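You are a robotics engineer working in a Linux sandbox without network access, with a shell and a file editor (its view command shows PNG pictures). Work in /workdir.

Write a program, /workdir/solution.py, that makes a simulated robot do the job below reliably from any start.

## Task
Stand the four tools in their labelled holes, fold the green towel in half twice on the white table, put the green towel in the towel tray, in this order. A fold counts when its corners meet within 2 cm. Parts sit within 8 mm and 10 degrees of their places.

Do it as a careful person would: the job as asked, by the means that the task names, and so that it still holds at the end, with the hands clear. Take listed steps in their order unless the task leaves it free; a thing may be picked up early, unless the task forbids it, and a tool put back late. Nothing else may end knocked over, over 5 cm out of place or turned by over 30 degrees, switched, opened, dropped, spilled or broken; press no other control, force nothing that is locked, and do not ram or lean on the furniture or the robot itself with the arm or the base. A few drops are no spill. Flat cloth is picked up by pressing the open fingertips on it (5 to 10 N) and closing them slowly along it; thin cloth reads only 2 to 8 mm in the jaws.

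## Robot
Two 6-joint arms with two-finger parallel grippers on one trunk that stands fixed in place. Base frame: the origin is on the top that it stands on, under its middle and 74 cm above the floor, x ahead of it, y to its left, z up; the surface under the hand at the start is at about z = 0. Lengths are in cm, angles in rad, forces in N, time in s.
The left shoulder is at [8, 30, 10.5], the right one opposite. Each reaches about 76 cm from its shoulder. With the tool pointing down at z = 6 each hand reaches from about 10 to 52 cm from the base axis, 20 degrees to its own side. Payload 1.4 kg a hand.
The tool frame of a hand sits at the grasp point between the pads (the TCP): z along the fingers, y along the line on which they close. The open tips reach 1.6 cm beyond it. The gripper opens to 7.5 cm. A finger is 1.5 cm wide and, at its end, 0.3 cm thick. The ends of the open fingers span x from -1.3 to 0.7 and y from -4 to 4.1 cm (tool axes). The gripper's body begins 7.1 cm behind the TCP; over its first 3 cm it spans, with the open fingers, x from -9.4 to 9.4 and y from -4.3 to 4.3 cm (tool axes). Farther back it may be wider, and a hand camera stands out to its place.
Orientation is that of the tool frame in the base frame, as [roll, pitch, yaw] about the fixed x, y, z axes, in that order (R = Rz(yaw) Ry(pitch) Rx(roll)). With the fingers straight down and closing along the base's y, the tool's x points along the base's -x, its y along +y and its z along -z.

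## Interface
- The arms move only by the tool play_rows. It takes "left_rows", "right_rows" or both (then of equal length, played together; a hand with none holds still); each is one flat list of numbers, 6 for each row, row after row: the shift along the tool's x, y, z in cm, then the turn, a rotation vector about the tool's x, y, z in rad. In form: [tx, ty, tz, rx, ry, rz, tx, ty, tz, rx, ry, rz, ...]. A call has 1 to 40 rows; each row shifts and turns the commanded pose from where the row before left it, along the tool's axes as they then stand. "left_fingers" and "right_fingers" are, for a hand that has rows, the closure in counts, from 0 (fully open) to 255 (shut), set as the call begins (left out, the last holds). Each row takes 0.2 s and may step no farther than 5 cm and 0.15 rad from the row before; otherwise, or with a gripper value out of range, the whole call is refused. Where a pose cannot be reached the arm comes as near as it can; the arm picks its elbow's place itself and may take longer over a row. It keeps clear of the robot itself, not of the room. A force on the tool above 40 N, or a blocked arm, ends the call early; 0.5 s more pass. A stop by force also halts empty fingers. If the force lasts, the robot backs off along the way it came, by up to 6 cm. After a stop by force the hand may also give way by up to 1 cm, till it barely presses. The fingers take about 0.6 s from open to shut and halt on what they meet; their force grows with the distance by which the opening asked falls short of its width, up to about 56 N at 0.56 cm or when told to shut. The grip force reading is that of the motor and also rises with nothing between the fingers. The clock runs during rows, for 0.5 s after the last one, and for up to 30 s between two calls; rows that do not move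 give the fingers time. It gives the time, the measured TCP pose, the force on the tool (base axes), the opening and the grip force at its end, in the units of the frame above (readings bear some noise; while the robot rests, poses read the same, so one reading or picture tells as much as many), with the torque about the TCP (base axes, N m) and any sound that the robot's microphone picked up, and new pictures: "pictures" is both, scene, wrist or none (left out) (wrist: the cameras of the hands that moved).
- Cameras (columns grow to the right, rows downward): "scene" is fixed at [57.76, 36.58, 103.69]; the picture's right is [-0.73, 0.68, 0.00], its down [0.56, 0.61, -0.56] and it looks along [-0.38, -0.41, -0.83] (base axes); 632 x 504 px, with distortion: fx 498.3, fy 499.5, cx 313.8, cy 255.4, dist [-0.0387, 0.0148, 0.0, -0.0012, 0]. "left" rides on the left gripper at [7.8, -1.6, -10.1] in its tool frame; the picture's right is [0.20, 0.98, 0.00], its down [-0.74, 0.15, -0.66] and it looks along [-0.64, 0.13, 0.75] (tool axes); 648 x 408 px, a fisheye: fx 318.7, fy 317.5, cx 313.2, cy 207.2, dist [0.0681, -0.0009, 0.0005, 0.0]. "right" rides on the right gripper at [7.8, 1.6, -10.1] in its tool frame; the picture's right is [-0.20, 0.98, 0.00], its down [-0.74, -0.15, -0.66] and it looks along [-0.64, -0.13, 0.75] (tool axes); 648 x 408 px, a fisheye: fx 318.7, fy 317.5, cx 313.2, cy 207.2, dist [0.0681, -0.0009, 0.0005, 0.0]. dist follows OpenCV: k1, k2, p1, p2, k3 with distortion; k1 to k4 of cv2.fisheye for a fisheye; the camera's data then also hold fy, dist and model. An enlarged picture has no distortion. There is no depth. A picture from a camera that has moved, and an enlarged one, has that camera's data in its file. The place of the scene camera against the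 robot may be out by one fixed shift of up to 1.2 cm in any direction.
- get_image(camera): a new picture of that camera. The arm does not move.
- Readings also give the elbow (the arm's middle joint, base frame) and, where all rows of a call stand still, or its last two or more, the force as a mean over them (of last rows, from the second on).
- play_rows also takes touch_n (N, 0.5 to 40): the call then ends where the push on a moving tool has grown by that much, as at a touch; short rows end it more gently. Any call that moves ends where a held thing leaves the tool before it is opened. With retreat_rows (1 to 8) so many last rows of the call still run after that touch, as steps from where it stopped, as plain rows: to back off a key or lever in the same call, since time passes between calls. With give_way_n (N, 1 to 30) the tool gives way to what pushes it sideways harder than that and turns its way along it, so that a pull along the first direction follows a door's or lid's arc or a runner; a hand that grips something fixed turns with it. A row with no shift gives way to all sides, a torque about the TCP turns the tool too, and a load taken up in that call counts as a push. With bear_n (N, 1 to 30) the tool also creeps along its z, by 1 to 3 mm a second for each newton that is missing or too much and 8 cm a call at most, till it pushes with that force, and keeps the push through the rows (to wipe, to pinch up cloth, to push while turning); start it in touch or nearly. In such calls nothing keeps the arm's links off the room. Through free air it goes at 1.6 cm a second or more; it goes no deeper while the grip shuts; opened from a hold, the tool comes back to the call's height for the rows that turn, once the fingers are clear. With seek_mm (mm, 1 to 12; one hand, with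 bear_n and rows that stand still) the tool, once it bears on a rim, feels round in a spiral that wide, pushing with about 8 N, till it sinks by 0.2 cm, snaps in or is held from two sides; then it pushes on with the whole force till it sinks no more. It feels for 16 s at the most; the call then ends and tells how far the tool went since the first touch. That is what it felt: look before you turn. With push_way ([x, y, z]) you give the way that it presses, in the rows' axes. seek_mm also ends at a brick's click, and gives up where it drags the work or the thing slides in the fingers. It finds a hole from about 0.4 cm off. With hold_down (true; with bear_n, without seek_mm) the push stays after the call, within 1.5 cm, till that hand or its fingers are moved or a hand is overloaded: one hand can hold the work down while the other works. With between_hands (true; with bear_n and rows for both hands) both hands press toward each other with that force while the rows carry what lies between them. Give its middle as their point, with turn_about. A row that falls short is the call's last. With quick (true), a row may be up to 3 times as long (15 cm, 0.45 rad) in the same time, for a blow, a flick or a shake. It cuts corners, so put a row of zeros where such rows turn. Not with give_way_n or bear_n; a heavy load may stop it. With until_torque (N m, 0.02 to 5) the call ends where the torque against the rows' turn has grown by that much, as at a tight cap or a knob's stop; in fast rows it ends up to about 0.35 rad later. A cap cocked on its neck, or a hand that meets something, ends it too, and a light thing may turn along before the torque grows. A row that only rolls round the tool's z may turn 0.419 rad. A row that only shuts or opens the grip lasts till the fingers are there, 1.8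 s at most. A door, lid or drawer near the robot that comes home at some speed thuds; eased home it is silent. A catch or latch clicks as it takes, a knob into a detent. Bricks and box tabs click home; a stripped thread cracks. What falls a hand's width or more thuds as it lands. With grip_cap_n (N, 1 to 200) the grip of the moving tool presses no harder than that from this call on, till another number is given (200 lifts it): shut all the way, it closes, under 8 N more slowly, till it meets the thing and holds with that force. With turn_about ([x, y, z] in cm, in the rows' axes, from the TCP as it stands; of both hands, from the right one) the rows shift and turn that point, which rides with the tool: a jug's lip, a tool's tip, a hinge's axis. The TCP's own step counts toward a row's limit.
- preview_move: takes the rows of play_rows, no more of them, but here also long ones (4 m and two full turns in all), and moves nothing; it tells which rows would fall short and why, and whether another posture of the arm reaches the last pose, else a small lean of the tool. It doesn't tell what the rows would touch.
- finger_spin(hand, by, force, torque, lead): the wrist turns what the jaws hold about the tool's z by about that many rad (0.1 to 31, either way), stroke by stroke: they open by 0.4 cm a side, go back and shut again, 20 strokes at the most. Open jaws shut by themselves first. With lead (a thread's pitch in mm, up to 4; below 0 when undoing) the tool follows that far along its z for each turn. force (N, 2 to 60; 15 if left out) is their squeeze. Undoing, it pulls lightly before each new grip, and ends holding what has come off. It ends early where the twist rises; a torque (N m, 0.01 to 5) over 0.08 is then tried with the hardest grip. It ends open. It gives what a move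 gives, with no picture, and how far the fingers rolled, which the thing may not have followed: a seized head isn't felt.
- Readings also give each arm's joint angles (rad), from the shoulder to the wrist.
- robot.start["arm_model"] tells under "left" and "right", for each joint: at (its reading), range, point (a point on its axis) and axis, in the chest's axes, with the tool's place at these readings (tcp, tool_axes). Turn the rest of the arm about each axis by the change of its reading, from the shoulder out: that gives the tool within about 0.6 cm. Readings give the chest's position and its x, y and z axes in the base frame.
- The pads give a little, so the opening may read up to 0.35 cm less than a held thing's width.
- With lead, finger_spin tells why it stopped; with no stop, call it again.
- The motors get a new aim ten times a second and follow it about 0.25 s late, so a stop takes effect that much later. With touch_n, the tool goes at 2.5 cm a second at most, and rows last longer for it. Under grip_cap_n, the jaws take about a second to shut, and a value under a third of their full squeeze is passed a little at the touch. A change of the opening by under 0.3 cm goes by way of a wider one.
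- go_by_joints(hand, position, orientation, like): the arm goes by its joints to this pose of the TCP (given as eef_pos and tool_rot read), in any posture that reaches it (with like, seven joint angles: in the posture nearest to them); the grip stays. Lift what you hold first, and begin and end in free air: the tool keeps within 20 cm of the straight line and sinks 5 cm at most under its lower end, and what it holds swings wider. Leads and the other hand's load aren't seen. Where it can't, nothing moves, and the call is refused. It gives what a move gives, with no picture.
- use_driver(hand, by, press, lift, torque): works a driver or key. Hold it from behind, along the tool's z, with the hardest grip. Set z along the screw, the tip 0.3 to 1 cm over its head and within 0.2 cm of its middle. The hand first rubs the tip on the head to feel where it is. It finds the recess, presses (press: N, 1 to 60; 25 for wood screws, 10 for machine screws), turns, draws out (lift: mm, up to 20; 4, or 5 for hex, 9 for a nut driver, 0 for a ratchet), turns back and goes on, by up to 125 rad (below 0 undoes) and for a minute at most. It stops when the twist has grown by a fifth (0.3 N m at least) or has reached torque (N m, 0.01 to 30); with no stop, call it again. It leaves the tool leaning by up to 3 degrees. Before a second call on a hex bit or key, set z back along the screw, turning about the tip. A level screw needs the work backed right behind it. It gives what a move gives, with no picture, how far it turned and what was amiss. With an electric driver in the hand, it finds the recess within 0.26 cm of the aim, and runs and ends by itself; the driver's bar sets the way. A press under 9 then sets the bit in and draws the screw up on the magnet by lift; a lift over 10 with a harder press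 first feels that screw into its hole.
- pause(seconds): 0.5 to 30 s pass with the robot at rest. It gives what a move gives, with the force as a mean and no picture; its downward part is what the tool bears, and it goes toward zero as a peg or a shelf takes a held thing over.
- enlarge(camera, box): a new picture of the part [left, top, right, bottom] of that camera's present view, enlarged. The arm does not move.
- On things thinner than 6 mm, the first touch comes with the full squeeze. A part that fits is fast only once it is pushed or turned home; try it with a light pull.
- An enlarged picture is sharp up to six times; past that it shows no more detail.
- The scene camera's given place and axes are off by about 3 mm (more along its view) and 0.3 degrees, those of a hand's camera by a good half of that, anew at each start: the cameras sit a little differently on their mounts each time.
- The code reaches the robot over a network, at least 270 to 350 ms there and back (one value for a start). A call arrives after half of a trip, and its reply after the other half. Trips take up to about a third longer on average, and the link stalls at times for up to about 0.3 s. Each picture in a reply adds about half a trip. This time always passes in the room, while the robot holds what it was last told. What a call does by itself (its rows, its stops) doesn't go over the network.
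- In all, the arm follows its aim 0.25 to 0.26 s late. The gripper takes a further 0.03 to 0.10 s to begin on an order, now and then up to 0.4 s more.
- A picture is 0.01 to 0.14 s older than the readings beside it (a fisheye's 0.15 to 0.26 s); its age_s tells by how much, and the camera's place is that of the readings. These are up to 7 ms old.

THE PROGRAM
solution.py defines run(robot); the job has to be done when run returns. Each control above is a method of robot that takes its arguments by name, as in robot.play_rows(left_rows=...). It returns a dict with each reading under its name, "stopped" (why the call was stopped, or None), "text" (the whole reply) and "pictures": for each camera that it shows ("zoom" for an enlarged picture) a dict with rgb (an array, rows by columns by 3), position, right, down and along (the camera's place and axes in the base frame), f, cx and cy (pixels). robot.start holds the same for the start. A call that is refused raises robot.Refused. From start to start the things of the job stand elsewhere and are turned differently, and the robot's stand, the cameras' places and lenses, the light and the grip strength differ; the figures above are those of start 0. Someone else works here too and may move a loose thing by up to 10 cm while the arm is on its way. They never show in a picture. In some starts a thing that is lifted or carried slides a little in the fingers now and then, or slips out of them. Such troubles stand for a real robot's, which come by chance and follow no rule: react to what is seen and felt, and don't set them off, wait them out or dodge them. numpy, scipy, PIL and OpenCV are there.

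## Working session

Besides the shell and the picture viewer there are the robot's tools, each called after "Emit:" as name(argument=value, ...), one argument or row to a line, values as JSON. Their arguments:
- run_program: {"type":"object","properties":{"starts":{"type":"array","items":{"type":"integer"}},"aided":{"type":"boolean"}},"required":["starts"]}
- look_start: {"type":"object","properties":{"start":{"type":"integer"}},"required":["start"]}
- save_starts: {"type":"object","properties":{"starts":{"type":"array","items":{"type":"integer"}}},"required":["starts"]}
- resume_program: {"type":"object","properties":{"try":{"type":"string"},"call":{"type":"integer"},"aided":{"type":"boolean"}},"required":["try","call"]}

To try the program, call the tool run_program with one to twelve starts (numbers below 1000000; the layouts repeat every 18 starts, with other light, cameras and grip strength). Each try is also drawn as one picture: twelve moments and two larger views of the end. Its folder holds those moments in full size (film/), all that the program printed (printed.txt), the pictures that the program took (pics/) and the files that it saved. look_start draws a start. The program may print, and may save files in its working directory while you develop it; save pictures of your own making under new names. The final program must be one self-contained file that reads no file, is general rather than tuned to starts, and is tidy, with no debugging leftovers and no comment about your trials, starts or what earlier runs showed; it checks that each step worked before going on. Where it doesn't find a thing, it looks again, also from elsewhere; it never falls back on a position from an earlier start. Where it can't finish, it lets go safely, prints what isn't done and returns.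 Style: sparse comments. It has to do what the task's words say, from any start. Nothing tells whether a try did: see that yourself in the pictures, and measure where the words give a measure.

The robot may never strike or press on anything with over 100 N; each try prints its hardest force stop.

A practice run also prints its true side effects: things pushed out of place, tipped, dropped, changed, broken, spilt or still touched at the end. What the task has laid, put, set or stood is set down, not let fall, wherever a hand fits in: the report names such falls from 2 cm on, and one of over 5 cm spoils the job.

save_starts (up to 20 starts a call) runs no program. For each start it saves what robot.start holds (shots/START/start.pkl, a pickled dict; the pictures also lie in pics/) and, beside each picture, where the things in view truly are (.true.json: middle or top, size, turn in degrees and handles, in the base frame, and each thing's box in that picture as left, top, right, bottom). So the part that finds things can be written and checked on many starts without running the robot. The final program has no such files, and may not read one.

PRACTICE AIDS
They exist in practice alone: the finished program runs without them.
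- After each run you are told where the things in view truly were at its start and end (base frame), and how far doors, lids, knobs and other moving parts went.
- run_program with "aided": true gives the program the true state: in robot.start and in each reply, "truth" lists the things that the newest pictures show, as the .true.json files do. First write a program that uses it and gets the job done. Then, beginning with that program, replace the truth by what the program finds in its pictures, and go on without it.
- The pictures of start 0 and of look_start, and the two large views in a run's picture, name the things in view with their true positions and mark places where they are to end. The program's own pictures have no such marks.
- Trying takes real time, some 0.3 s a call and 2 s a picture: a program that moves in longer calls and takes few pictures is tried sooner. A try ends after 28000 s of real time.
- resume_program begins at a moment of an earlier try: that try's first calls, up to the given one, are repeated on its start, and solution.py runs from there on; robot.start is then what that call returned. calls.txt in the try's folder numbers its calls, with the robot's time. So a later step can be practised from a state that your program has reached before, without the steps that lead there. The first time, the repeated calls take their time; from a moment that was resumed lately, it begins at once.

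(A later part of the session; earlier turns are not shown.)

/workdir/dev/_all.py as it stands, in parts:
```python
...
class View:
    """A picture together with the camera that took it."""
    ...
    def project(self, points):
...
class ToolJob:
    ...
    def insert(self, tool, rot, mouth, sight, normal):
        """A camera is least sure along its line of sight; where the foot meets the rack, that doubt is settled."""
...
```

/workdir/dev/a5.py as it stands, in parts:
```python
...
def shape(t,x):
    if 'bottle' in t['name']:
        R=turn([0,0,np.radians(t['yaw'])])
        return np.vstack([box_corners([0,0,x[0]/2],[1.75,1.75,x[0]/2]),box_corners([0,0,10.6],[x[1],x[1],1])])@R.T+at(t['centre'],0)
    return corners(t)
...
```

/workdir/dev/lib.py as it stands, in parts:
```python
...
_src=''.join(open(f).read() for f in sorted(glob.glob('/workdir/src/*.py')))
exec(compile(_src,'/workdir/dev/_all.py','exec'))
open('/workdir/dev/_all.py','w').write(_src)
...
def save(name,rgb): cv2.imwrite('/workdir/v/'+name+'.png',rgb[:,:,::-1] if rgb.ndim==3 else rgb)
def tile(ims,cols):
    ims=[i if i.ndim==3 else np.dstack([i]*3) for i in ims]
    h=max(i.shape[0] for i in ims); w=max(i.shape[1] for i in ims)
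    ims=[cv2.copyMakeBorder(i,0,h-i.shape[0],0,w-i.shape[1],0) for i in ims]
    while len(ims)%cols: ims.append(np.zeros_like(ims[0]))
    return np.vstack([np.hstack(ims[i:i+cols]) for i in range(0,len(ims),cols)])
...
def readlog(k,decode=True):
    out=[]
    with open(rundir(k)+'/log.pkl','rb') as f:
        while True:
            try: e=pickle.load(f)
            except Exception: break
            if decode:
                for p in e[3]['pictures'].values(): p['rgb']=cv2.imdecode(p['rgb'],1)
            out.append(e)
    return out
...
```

View /workdir/v/m.png

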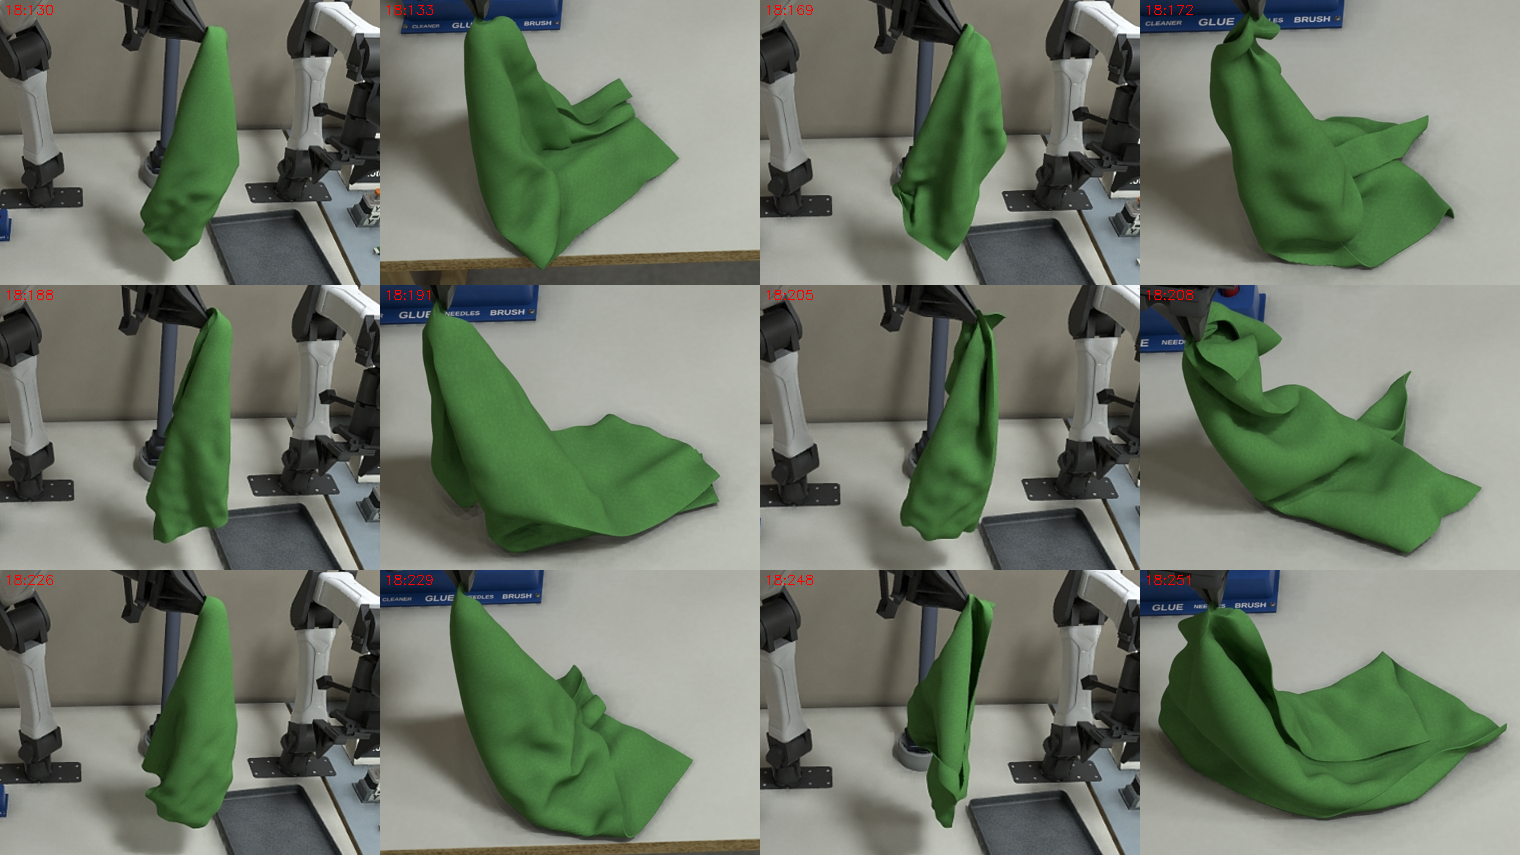

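```bash
cd /workdir && for s in 24 28 30; do echo "=== $s"; sed -n '/TOOLS DONE/,$p' runs/047_start$s/printed.txt | grep -E "==|Trying|trail|hangs|!|flaps|strip\?|pack\?|gripped|crease |hanging" | grep -v "  crease"| cut -c1-210 | sed -n '4,50p'; done; python3 dev/lm.py 4 380 47_19 116 119 137 140 157 160 201 204 47_20 185 188 206 209
```

```text
=== 24
[110 217s] == lay_by_diagonal [1, 1, 1, 0, 0, 0]
[121 245s] gripped [0.63]
[123 253s] hangs 20.998 [[28.7, 0.8, 51.5], [26.7, -2.2, 45.9], [32.8, 5.6, 28.9], [22.8, -1.7, 27.7]]
[126 260s] trail 29.988 [33.28  5.41  0.  ]
Trying again: the towel is no longer as it was
[134 277s] == lay_by_diagonal [2, 0, 0, 0, 0, 0]
[147 304s] gripped [0.3]
[149 310s] hangs 46.105 [[22.8, -0.5, 11.1], [32.6, -7.3, 5.6], [27.8, 0.4, 27.3], [29.3, 0.3, 44.7]]
[152 317s] trail 36.212 [ 24.1  -23.56   0.  ]
[164 345s] gripped [0.46]
[166 352s] hangs 44.764 [[27.6, 5.1, 47.5], [25.8, 2.0, 49.5], [29.5, 2.5, 15.6], [31.2, -7.4, 13.8]]
[169 358s] trail 31.713 [ 26.28 -30.07   0.  ]
   ! 170 stopped in row 15 (right hand): the arm was blocked (forearm on something outside); the commanded pose is now the measured one []
Trying again: stopped in row 15 (right hand): the arm was blocked (forearm on something outside)
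[175 372s] == lay_by_diagonal [3, 0, 0, 0, 0, 0]
=== 28
[101 217s] == lay_by_diagonal [1, 1, 1, 0, 0, 0]
[111 243s] gripped [0.28]
[113 251s] hangs 20.0 [[27.1, -3.9, 42.2], [25.3, -4.6, 49.4], [26.1, -0.6, 31.6], [20.4, 1.4, 26.5]]
[116 257s] trail 27.25 [30.43  3.9   0.  ]
Trying again: the towel is no longer as it was
[124 276s] == lay_by_diagonal [2, 0, 0, 0, 0, 0]
[134 300s] gripped [0.34]
[136 307s] hangs 30.955 [[29.0, 1.9, 34.5], [33.2, -5.9, 23.8], [23.9, 1.6, 33.2], [25.7, 1.7, 47.9]]
[139 313s] trail 24.48 [ 26.12 -17.55   0.  ]
Trying again: the towel is no longer as it was
[147 331s] == lay_by_diagonal [3, 0, 0, 0, 0, 0]
=== 30
[86 172s] == lay_by_diagonal [1, 1, 1, 0, 0, 0]
[98 200s] gripped [0.45]
[100 208s] hangs 20.671 [[27.5, 0.3, 54.7], [27.1, -0.7, 46.4], [30.2, 0.5, 29.9], [25.8, 0.2, 27.5]]
[103 215s] trail 26.809 [30.7   2.64  0.  ]
   ! 118 stopped in row 3 (right hand): the held thing left the tool; the commanded pose is now the measured one ['stopped in row 3 (right hand): the held thing left the tool; the commanded pose is now the meas
[118 245s] gripped [0.01]
Trying again: the right hand does not hold the towel
[123 254s] == lay_by_diagonal [2, 0, 0, 0, 0, 0]
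[134 276s] gripped [0.38]
[136 283s] hangs 24.406 [[24.9, 2.1, 50.3], [26.9, -2.3, 46.8], [33.4, -0.2, 27.5], [25.5, 0.8, 23.8]]
[139 290s] trail 30.753 [31.56  2.06  0.  ]
[153 323s] gripped [0.21]
[155 330s] hangs 46.105 [[22.9, -0.4, 11.8], [35.3, -1.4, 3.2], [24.1, -5.4, 23.3], [27.0, -3.2, 47.9]]
[158 336s] trail 43.569 [38.32 -9.98  0.  ]
[170 362s] gripped [0.2]
[171 370s] hanging [0.2, 0.18] [[41.7, -4.7, 1.7], [38.3, 3.0, 24.2], [47.2, -20.9, 1.0], [48.2, -34.5, 23.5]]
[180 388s] == lay_by_edge [2, 1, 0, 0, 0, 0]
[180 388s] flaps [(([34.94, -3.34]), ([ 23.28, -39.78]), 0.093, (-0.68)), (([8.63, 3.53]), ([ 40.51, -19.62]), 0.008, (-0.07))]
[197 422s] gripped [0.11, 0.21]
[198 427s] hanging [0.11, 0.21] [[18.1, -0.6, 27.9], [21.6, -2.1, 2.0], [23.7, -40.3, 3.2], [19.9, -39.7, 27.5]]
[207 448s] == fold_once [2, 1, 1, 0, 0, 0]
[226 485s] gripped [0.18, 0.24]
[227 490s] hanging [0.18, 0.24] [[42.4, 1.7, 4.7], [43.5, 0.5, 24.6], [43.0, -37.9, 26.6], [41.7, -37.5, 3.7]]
[238 502s] crease [13.64 14.19] [([32.58,  0.24,  1.69]), ([ 33.22, -35.62,   1.69])] [[37.7, 1.7, 0.1], [31.1, 1.4, 0.5], [32.4, -37.8, 1.3], [38.5, -37.1, 0.4]]
[244 516s] == fold_twice [2, 1, 1, 1, 0, 0]
[244 516s] strip? [14.89 40.22  0.  ] 0.967 [13.79 14.14] (([-7.1, -0.4,  0.5]), ([-6.9, -0.3,  0.1]), ([  0.9, -38.8,   0.2]), 'max 39.6 39.6')
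[256 539s] gripped [0.34]
[264 550s] crease [19.45 19.44] [([32.28, -2.86,  2.07])] [[37.4, 2.0, 0.1], [30.8, 1.7, 1.0], [30.6, -3.6, 3.2], [36.7, -5.2, 2.5]]
[269 559s] == put_away [2, 1, 1, 1, 1, 0]
[269 559s] pack? [14.93 20.12  0.  ] 0.956 rel [[2.9, 1.3, -1.2], [-3.7, 1.1, -0.4], [-2.9, -1.4, 1.6], [3.5, -1.1, -0.1]] max 7.5 7.5
[283 588s] gripped [0.6]
[287 599s] hanging [0.58] [[21.4, 16.6, 17.7], [18.7, 14.6, 21.5], [18.6, 14.3, 21.6], [19.7, 8.2, 22.8]]
[295 612s] == lies_in_tray [2, 1, 1, 1, 1, 1]
```

View /workdir/v/m.png

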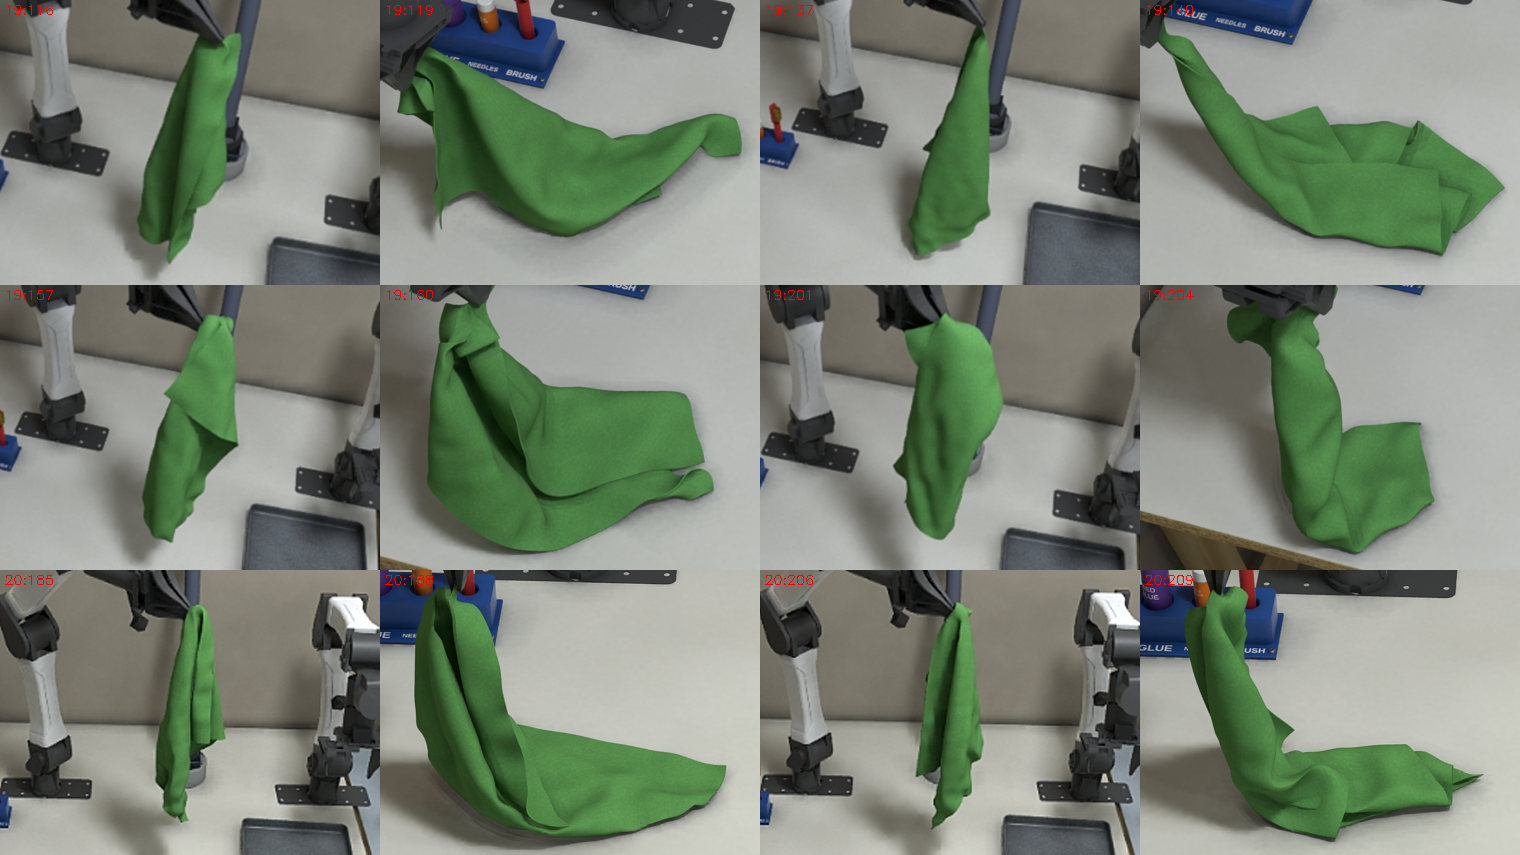

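```bash
cd /workdir && cat > dev/b1.py <<'EOF'
import sys; sys.path.insert(0,'/workdir/dev')
from lib import *
ims=[]
for s,ns in ((18,[102,104]),(19,[102,104]),(28,[101,103])):
    L=readlog((47,s),False)
    for n in ns:
        while not L[n][3]['pictures']: n+=1
        p=list(L[n][3]['pictures'].values())[0]; p['rgb']=cv2.imdecode(p['rgb'],1); v=View(p)
        im=np.clip(v.rgb*1.3,0,255).astype(np.uint8)
        for i,c in enumerate([[21.3, -13.7, 0.1], [30.3, -19.5, 1.0], [28.5, 3.7, 0.1], [23.9, 1.1, 0.1]]):
            q=v.project(np.array(c)).astype(int); cv2.circle(im,q.tolist(),5,(255,0,0),1); cv2.putText(im,str(i),(q+6).tolist(),0,0.6,(255,0,0),2)
        ims.append(cv2.resize(im,(600,int(600*im.shape[0]/im.shape[1])),interpolation=cv2.INTER_AREA)[:470])
save('m',tile(ims[0::2]+ims[1::2],3))
EOF
python3 dev/b1.py
```

```text
(no output)
```

View /workdir/v/m.png

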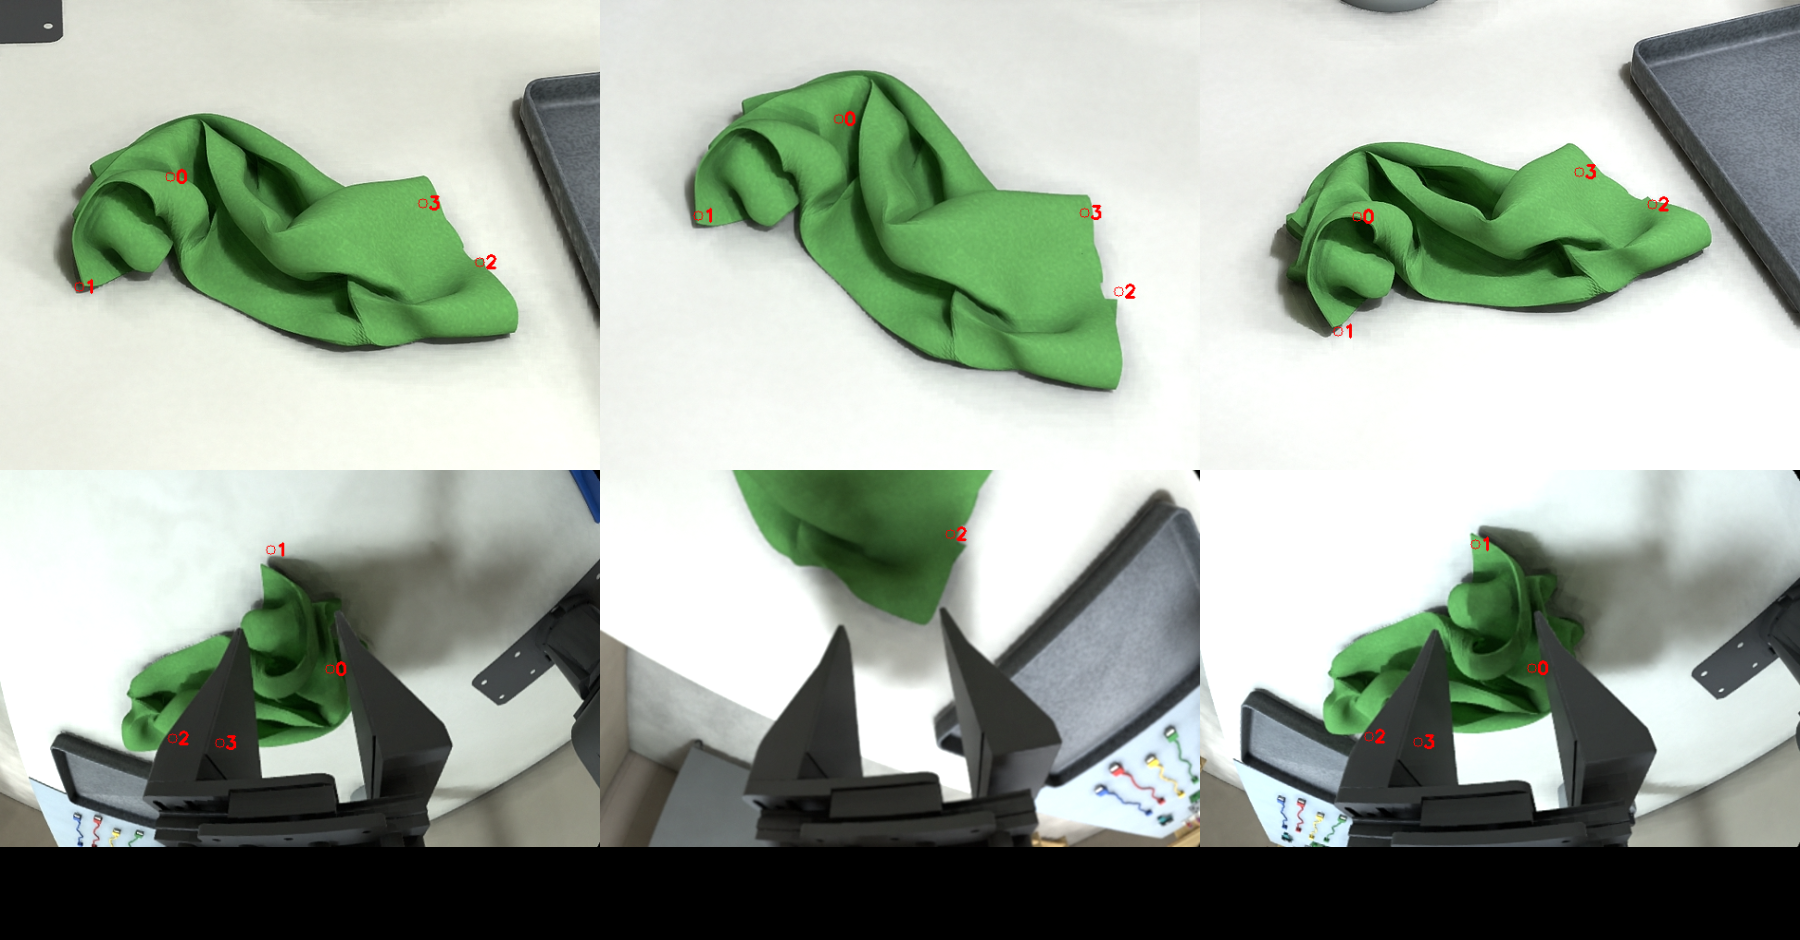

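```bash
cd /workdir && sed -n '/== lay_by_edge \[2/,$p' runs/047_start30/printed.txt | grep -E "shut|match|^\[[0-9]+ [0-9]+s\] [0-9]+ " | cut -c1-230; python3 dev/lm.py 4 400 47_30 180 199 207 228 231 238 244 full 222 233 235 crop 264 269
```

```text
[183 401s] match [0.  0.8] 0.962
[184 401s] match [1.7 1.4] 0.797
[193 415s] match [0.2 0.9] 0.966
[194 415s] match [2.1 2.2] 0.949
[195 419s] shut [('left', 0.22, ([-0.18, -0.07]), (0.204)), ('right', 0.71, ([-0.32, -0.84]), (0.180))]
[207 448s] 1048 [([25.4, -40.8], 98), ([50.1, -37.8], 90), ([46.3, 0.3], 94), ([20.2, -2.3], 106)] ([[46.4, 0.6, 0.1], [21.4, -1.9, 0.1], [27.9, -41.0, 0.1], [50.1, -38.1, 0.3]], 0.88, 2.0)
[210 460s] match [0.4 0.3] 0.894
[211 460s] match [0.9 0. ] 0.944
[222 477s] match [0.3 0.6] 0.936
[223 477s] match [0.8 0.3] 0.948
[224 482s] shut [('left', 0.59, ([ 0.14, -0.48]), (0.360)), ('right', 0.95, ([ 0.24, -0.32]), (0.161))]
[230 494s] 1172 [([7.8, -34.5], 53), ([38.1, -37.1], 93), ([37.8, 1.4], 94), ([15.1, 8.0], 88), ([7.7, -28.8], 136)] ([[37.8, 1.7, 0.1], [23.2, 1.3, 9.4], [22.9, -37.7, 11.5], [38.2, -37.2, 0.3]], 0.57, 13.3)
[232 497s] match [-0.5  1.2] 0.967
[233 497s] match [ 0.  -0.3] 0.969
[235 499s] match [-0.3  1.1] 0.967
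[236 499s] match [0. 0.] 0.964
[244 516s] 579 [([24.1, -37.2], 96), ([38.5, -37.0], 89), ([37.7, 1.4], 95), ([24.5, 2.3], 96)] ([[37.7, 1.7, 0.1], [30.6, 1.3, 0.6], [31.7, -37.4, 0.4], [38.6, -37.1, 0.3]], 0.47, 2.1)
[246 521s] match [ 0.  -0.2] 0.962
[253 531s] match [ 0.2 -0.3] 0.96
[254 537s] shut [('right', 1.4, ([-0.07,  0.04]), (-0.049))]
[260 546s] match [0.1 0.5] 0.96
[262 548s] match [0.  0.7] 0.964
[269 559s] 287 [([23.8, -16.8], 107), ([37.8, -17.6], 95), ([37.5, 1.8], 99), ([24.3, 2.0], 96)] ([[37.4, 2.0, 0.1], [30.8, 1.8, 0.9], [31.6, -0.7, 2.9], [38.0, -0.4, 1.1]], 0.25, 3.0)
[271 566s] match [-0.4  0.5] 0.904
[280 580s] match [-0.5  0.6] 0.876
[281 585s] shut [('left', 1.69, ([ 0.27, -0.48]), (0.390))]
[295 612s] 278 [([21.2, 9.7], 107), ([37.5, 13.7], 133), ([39.0, 24.9], 110), ([19.8, 24.5], 100)] ([[36.4, 18.0, 0.5], [38.8, 20.0, 1.8], [38.4, 19.4, 2.8], [39.0, 11.8, 2.5]], 0.23, 3.7)
```

View /workdir/v/m.png

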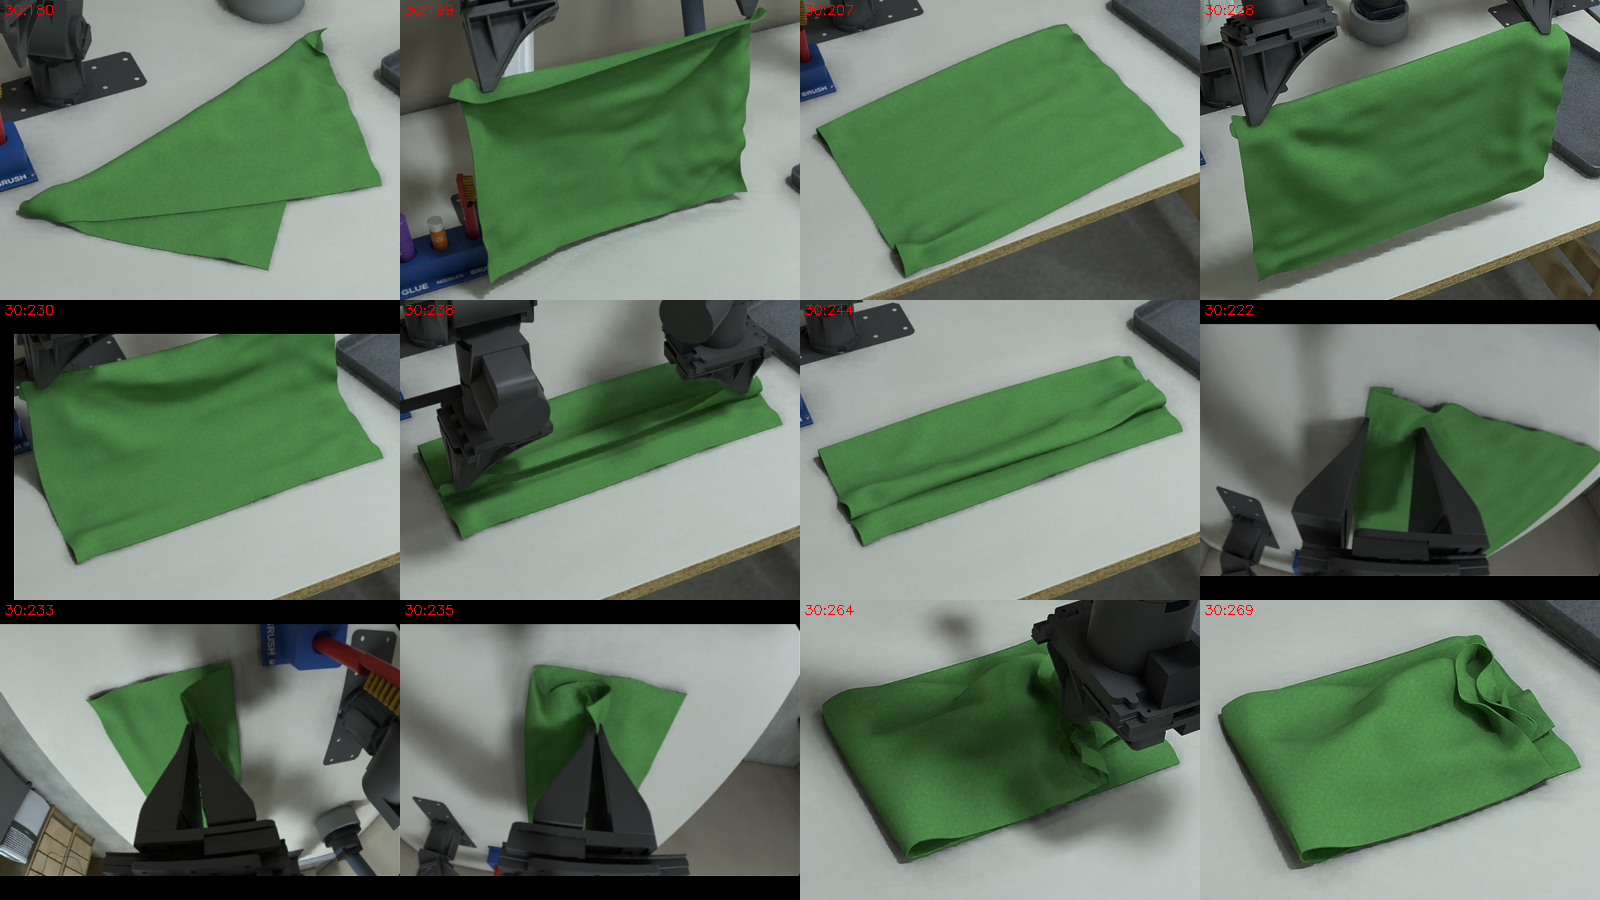

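```bash
cd /workdir
grep -v survey runs/047_start23/printed.txt | grep -A13 -m2 "plan plate" | cut -c1-190; echo; grep -h "hole plate" runs/047_start*/printed.txt | cut -c1-150 | head -20; grep -h Trying runs/047_start{20,24,18,19,28}/printed.txt | grep -v towel
```

```text
[41 85s] plan plate cleaner 1.6 {'yaw': (-0.19), 'tilt': 0.3, 'cost': (0.45), 'jaws': 5.9, 'rise': 7.8} [-1.19 -0.21  0.52  0.96  0.02  0.05]
[43 89s] hole plate cleaner [] [ 1.83 -0.79 -3.06] [ 0.24  0.   -0.04] [10.27  3.49] 0.196 [0.94 0.65]
Trying again: the hole for the plate cleaner is not to be seen
[47 95s] plan plate cleaner 1.6 {'yaw': (-0.19), 'tilt': 0.3, 'cost': (0.45), 'jaws': 5.9, 'rise': 7.8} [-1.19 -0.21  0.52  0.96  0.02  0.05]
[49 98s] hole plate cleaner [] [ 2.44 -1.56 -3.88] [ 0.35  0.35 -0.08] [7.95 4.94] 0.214 [0.94 0.63]
[51 103s] seen plate cleaner (([-0.41,  0.72, -0.53]), ([ 2.5 , -1.34, -0.07]))
[55 113s] gripped 3.39 [ 0.05  0.05 -0.1 ] [-0.33 -0.19  0.69]
[58 119s] held [ 2.07 -0.    6.48] [ 0.43  0.03 -0.55] [ 2.48 -2.22] [0.86 0.87]
[63 128s] lowered 0.287 [-0.4 -0.5  0.1] 3.39 ([17.7, -57.1, 6.1], 12, -0.1)
[65 129s] held [1.87 0.   7.14] [ 1.25  0.06 -0.52] [-1.55 -2.25] [0.71 0.73]
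[69 137s] lowered 0.633 [-0.9  0.4  0.7] 3.41 ([17.8, -56.8, 6.0], 18, -0.3)
[74 145s] lowered 0.661 [-1.1 -0.3  0.7] 3.41 ([17.9, -56.7, 6.0], 19, -0.3)
[79 153s] lowered 0.541 [ 0.4  0.4 -0.9] 3.41 ([17.9, -56.8, 6.0], 17, -0.2)
[84 161s] lowered 0.626 [-0.9 -0.3  0.4] 3.41 ([18.1, -56.6, 6.0], 19, -0.3)
[89 169s] lowered 0.416 [-0.2  0.  -0.6] 3.38 ([16.3, -56.8, 6.0], 20, -0.2)
[91 171s] held [ 0.95 -0.    8.1 ] [ 0.7  -0.63 -0.46] [-3.13  1.97] [0.49 0.52]
[95 178s] lowered 0.619 [-1.   0.5 -0.5] 3.39 ([17.6, -56.6, 5.9], 28, -0.3)

[47 89s] hole plate cleaner [0] [-0.33 -0.56  0.78] [-0.06  0.06  0.  ] [0.88 0.41] 0.648 [0.94 0.53]
[60 118s] hole plate cleaner [0] [-0.34 -0.45  1.02] [ 0.03  0.06 -0.  ] [1.62 1.15] 0.414 [0.89 0.5 ]
[47 100s] hole plate cleaner [] [-1.08 -1.4   0.91] [ 0.12  0.16 -0.01] [1.07 1.25] 0.339 [0.99 0.98]
[50 93s] hole plate cleaner [0] [ 1.52  0.56 -1.19] [ 0.14 -0.   -0.01] [5.84 5.46] 0.413 [0.88 0.6 ]
[43 89s] hole plate cleaner [] [ 1.83 -0.79 -3.06] [ 0.24  0.   -0.04] [10.27  3.49] 0.196 [0.94 0.65]
[49 98s] hole plate cleaner [] [ 2.44 -1.56 -3.88] [ 0.35  0.35 -0.08] [7.95 4.94] 0.214 [0.94 0.63]
[167 309s] hole plate cleaner [] [ 1.99  0.35 -2.41] [ 0.25  0.53 -0.09] [11.4   4.63] 0.315 [0.95 0.66]
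[48 87s] hole plate cleaner [] [-0.77  1.13  0.59] [-0.16 -0.08 -0.01] [-3.38  2.28] 0.152 [0.9  0.58]
[54 97s] hole plate cleaner [] [-0.68  1.26  0.61] [-0.18 -0.1  -0.01] [-2.76  0.83] 0.171 [0.91 0.59]
[79 158s] hole plate cleaner [0] [-0.38 -2.67  0.4 ] [-0.    0.06  0.  ] [ 1.93 -0.27] 0.453 [0.8 0.6]
[49 95s] hole plate cleaner [0] [-0.49  1.69  0.67] [ 0.01  0.01 -0.  ] [4.69 1.56] 0.535 [0.96 0.53]
[47 90s] hole plate cleaner [] [-1.13  0.76  0.42] [-0.2  -0.37  0.01] [-2.79  2.4 ] 0.167 [0.81 0.6 ]
[53 99s] hole plate cleaner [] [-1.1   0.71  0.43] [-0.22 -0.21 -0.  ] [-2.61  1.79] 0.165 [0.82 0.59]
[94 184s] hole plate cleaner [] [-1.06  0.8   0.4 ] [-0.17 -0.24  0.  ] [-2.69  1.94] 0.152 [0.82 0.59]
[100 194s] hole plate cleaner [] [-1.1   0.69  0.35] [-0.25 -0.31 -0.  ] [-2.91  2.08] 0.174 [0.82 0.59]
[106 203s] hole plate cleaner [] [-1.04  0.74  0.41] [-0.16 -0.28  0.  ] [-2.78  2.08] 0.152 [0.81 0.59]
[42 77s] hole plate cleaner [0] [-0.31 -0.35  1.03] [ 0.02  0.02 -0.  ] [2.25 1.17] 0.567 [0.94 0.51]
Trying again: the brush is no longer where it was
Trying again: the brush is no longer where it was
Trying again: the brush is no longer where it was
Trying again: the hole for the plate cleaner is not to be seen
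Trying again: the hole for the plate cleaner is not to be seen
Trying again: stopped in row 15 (right hand): the arm was blocked (forearm on something outside)
Trying again: stopped in row 15 (right hand): the held thing left the tool
```

```bash
cd /workdir && cat src/22_fit.py; sed -n '1,200p' src/40_things.py | grep -n "" | sed -n '1,200p' | cut -d: -f2- | awk '/^RACK|^HOLE|def rack_cue|def find_rack|def hole_contrast|def find_hole/{p=1} /def find_tool|def tool_cue|def stands_in|def fit_tool|^class Tool/{p=0} p'; python3 dev/lm.py 3 520 full 47_23 43 47_29 47 47_24 48 47_20 50 47_18 47 47_20 47
```

```text
def lathe(*rings):
    """Points of a round, convex solid from (height, radius) pairs."""
    angles = np.linspace(0, 2 * np.pi, 20, endpoint=False)
    return np.array([[r * np.cos(a), r * np.sin(a), z] for z, r in rings for a in angles])


def box_corners(centre, half):
    return np.asarray(centre) + np.array([[x, y, z] for x in (-1, 1) for y in (-1, 1) for z in (-1, 1)]) * half


def beyond_hull(corners, points):
    """Signed distance of 2-D points from the convex hull of corners, negative inside."""
    hull = corners[cv2.convexHull(corners.astype(np.float32), returnPoints=False)[:, 0]]
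    edges = unit(np.roll(hull, -1, 0) - hull)
    normals = np.c_[edges[:, 1], -edges[:, 0]]
    return (points @ normals.T - (hull * normals).sum(1)).max(-1)


class Silhouette:
    """Compares convex solids, each coloured (1) or not (0), with a colour mask."""

    def __init__(self, view, solids, mask, hidden):
        self.view, self.solids, self.mask, self.hidden = view, solids, mask, hidden

    def drawn(self, pose, pixels, blur):
        shade = np.zeros(len(pixels))
        eye = pose.to_local(self.view.pos)
        for points, coloured in sorted(self.solids, key=lambda solid: -norm(solid[0].mean(0) - eye)):
            cover = 0.5 - 0.5 * np.tanh(0.85 * beyond_hull(self.view.project(pose.to_world(points)), pixels) / blur)
            shade += cover * (coloured - shade)
        return shade

    def surroundings(self, pose, margin):
        corners = self.view.project(pose.to_world(np.vstack([points for points, _ in self.solids])))
        low, high = np.clip([corners.min(0) - margin, corners.max(0) + margin], 0, self.view.size - 1)
        return low + np.random.default_rng(0).random((9000, 2)) * (high - low)

    def errors_near(self, pose, blur):
        pixels = self.surroundings(pose, 3 * blur + 3)
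        known = sample(cv2.GaussianBlur((~self.hidden).astype(np.float32), (0, 0), blur), pixels)
        seen = sample(cv2.GaussianBlur((self.mask & ~self.hidden).astype(np.float32), (0, 0), blur), pixels)
        seen, drawn = seen / np.maximum(known, 0.1), self.drawn(pose, pixels, blur)
        telling = np.flatnonzero((known > 0.8) & (abs(seen + drawn - 1) < 0.94))[:900]
        weight = 30 / np.sqrt(len(telling) + 50)
        return lambda p: weight * (self.drawn(p, pixels[telling], blur) - seen[telling])

    def agreement(self, pose):
        """Overlap of model and mask, and the share of the model that is in sight."""
        pixels = self.surroundings(pose, 3)
        column, row = np.round(pixels).astype(int).T
        drawn, seen, known = self.drawn(pose, pixels, 1.0) > 0.5, self.mask[row, column], ~self.hidden[row, column]
        both = (drawn & seen & known).sum()
        return both / (((drawn | seen) & known).sum() + 1), both / (drawn.sum() + 1)


class Landmarks:
    """Points of a model with the pixels at which they are seen."""

    def __init__(self, view, points, pixels):
        self.errors = lambda pose: 6 * (view.project(pose.to_world(points)) - pixels).ravel()

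    def errors_near(self, pose, blur):
        return self.errors


def fit_pose(cues, guess, spread, blurs=(6, 3, 1.5), start=None):
    """The pose that suits the cues; spread is the guess's doubt along and about x, y, z (0 is fixed)."""
    spread = np.asarray(spread, float)
    free = spread > 0

    def pose_of(x):
        change = np.zeros(6)
        change[free] = x * spread[free]
        return Pose(guess.pos + change[:3], turn(change[3:]) @ guess.rot)

    start = start or guess
    x = np.r_[start.pos - guess.pos, rotvec(start.rot @ guess.rot.T)][free] / spread[free]
    for blur in blurs:
        terms = [cue.errors_near(pose_of(x), blur) for cue in cues]
        x = x + least_squares(lambda d: np.concatenate([x + d] + [term(pose_of(x + d)) for term in terms]),
                              np.zeros_like(x), max_nfev=12, xtol=1e-3, ftol=1e-3).x
    return pose_of(x)


RACK_TOP, HOLE_DEPTH = 3.4, 3.0
HOLES = np.array([[0, y, RACK_TOP] for y in (-6.72, -1.87, 2.63, 7.03)])
HOLE_RADII = (1.9, 1.45, 1.06, 0.86)
RACK_SOLIDS = [(box_corners([0.95, 0, 0.15], [3.38, 9.75, 0.15]), 1),
               (np.vstack([box_corners([0, 0, RACK_TOP / 2], half + (RACK_TOP / 2,))
                           for half in ((2.4, 8.95), (2.1, 9.25))]), 1)]


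def lying(foot, direction):
    along = heading(direction)
    return Pose(foot, np.column_stack([UP, np.cross(along, UP), along]))


def is_standing(pose):
    return pose.rot[2, 2] > 0.7


def hidden_by(view, others, point):
    """What the hand, and those tools that are nearer than the point, may hide."""
    masks = [grown(view.covered_by(pose.to_world(tool.points)), 0.4 * view.scale(pose.pos))
             for tool, pose in others.items() if norm((pose.pos - view.pos)[:2]) < norm((point - view.pos)[:2])]
    return np.any(masks + [view.blind], 0)


def rack_cue(view, others):
    blue = ndimage.binary_fill_holes(closed(colour_mask(view, "blue"), 3))
    unsure = (hsv_of(view)[2] < 0.13) | view.blind
    for tool, pose in others.items():
        unsure |= grown(view.covered_by(pose.to_world(tool.points)), 0.8 * view.scale(pose.pos))
    return Silhouette(view, RACK_SOLIDS, blue, unsure & ~blue)


def hole_contrast(view, rack, hole, shifts):
    """How much darker it is inside the hole's rim than outside, for each shift of the hole along the rack's top."""
    shade = np.log(cv2.GaussianBlur(view.rgb[..., :2].mean(2).astype(np.float32), (0, 0), 0.7) + 6)
    inner, outer = (view.project(rack.to_world(HOLES[hole] + shifts[:, None] + lathe((0, radius))))
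                    for radius in (HOLE_RADII[hole] - 0.14, HOLE_RADII[hole] + 0.04))
    in_sight = sample(colour_mask(view, "blue").astype(np.float32), outer)
    steps = np.tanh((sample(shade, outer) - sample(shade, inner)) / 0.8)
    return (steps * in_sight).mean(1) / np.maximum(in_sight.mean(1), 0.5)


def find_hole(view, rack, hole, slack=0.5):
    steps = np.arange(-slack, slack, 0.025)
    shifts = np.array([[x, y, 0] for x in steps for y in steps])
    contrast = hole_contrast(view, rack, hole, shifts)
    shift = shifts[contrast >= contrast.max() - 0.03].mean(0)
    return rack.to_world(HOLES[hole] + shift), float(contrast.max())


def find_rack(view, others, doubt=0.0):
    cue = rack_cue(view, others)
    for blob in blobs(cue.mask & (hsv_of(view)[1] > 0.4), 200)[:3]:
        flat = view.on_level(pixels_of(blob), RACK_TOP / 2)
        if not on_table(flat.mean(0)):
            continue
        across = bearing(np.linalg.eigh(np.cov(flat[:, :2].T))[1][:, 0])
        poses = [fit_pose([cue], Pose(at(flat.mean(0), 0), turn(UP * yaw)),
                          [3, 3, doubt, 0.08 * doubt, 0.08 * doubt, 0.3], (10, 6, 3, 1.5))
                 for yaw in (across, across + np.pi)]
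        scores = [np.mean([find_hole(view, pose, hole, 0.3)[1] for hole in range(len(HOLES))]) for pose in poses]
        pose = poses[int(np.argmax(scores))]
        note("rack", pose.pos, np.round(scores, 2), cue.agreement(pose)[0])
        if cue.agreement(pose)[0] > 0.8 and max(scores) > 0.1:
            return pose
    return None
```

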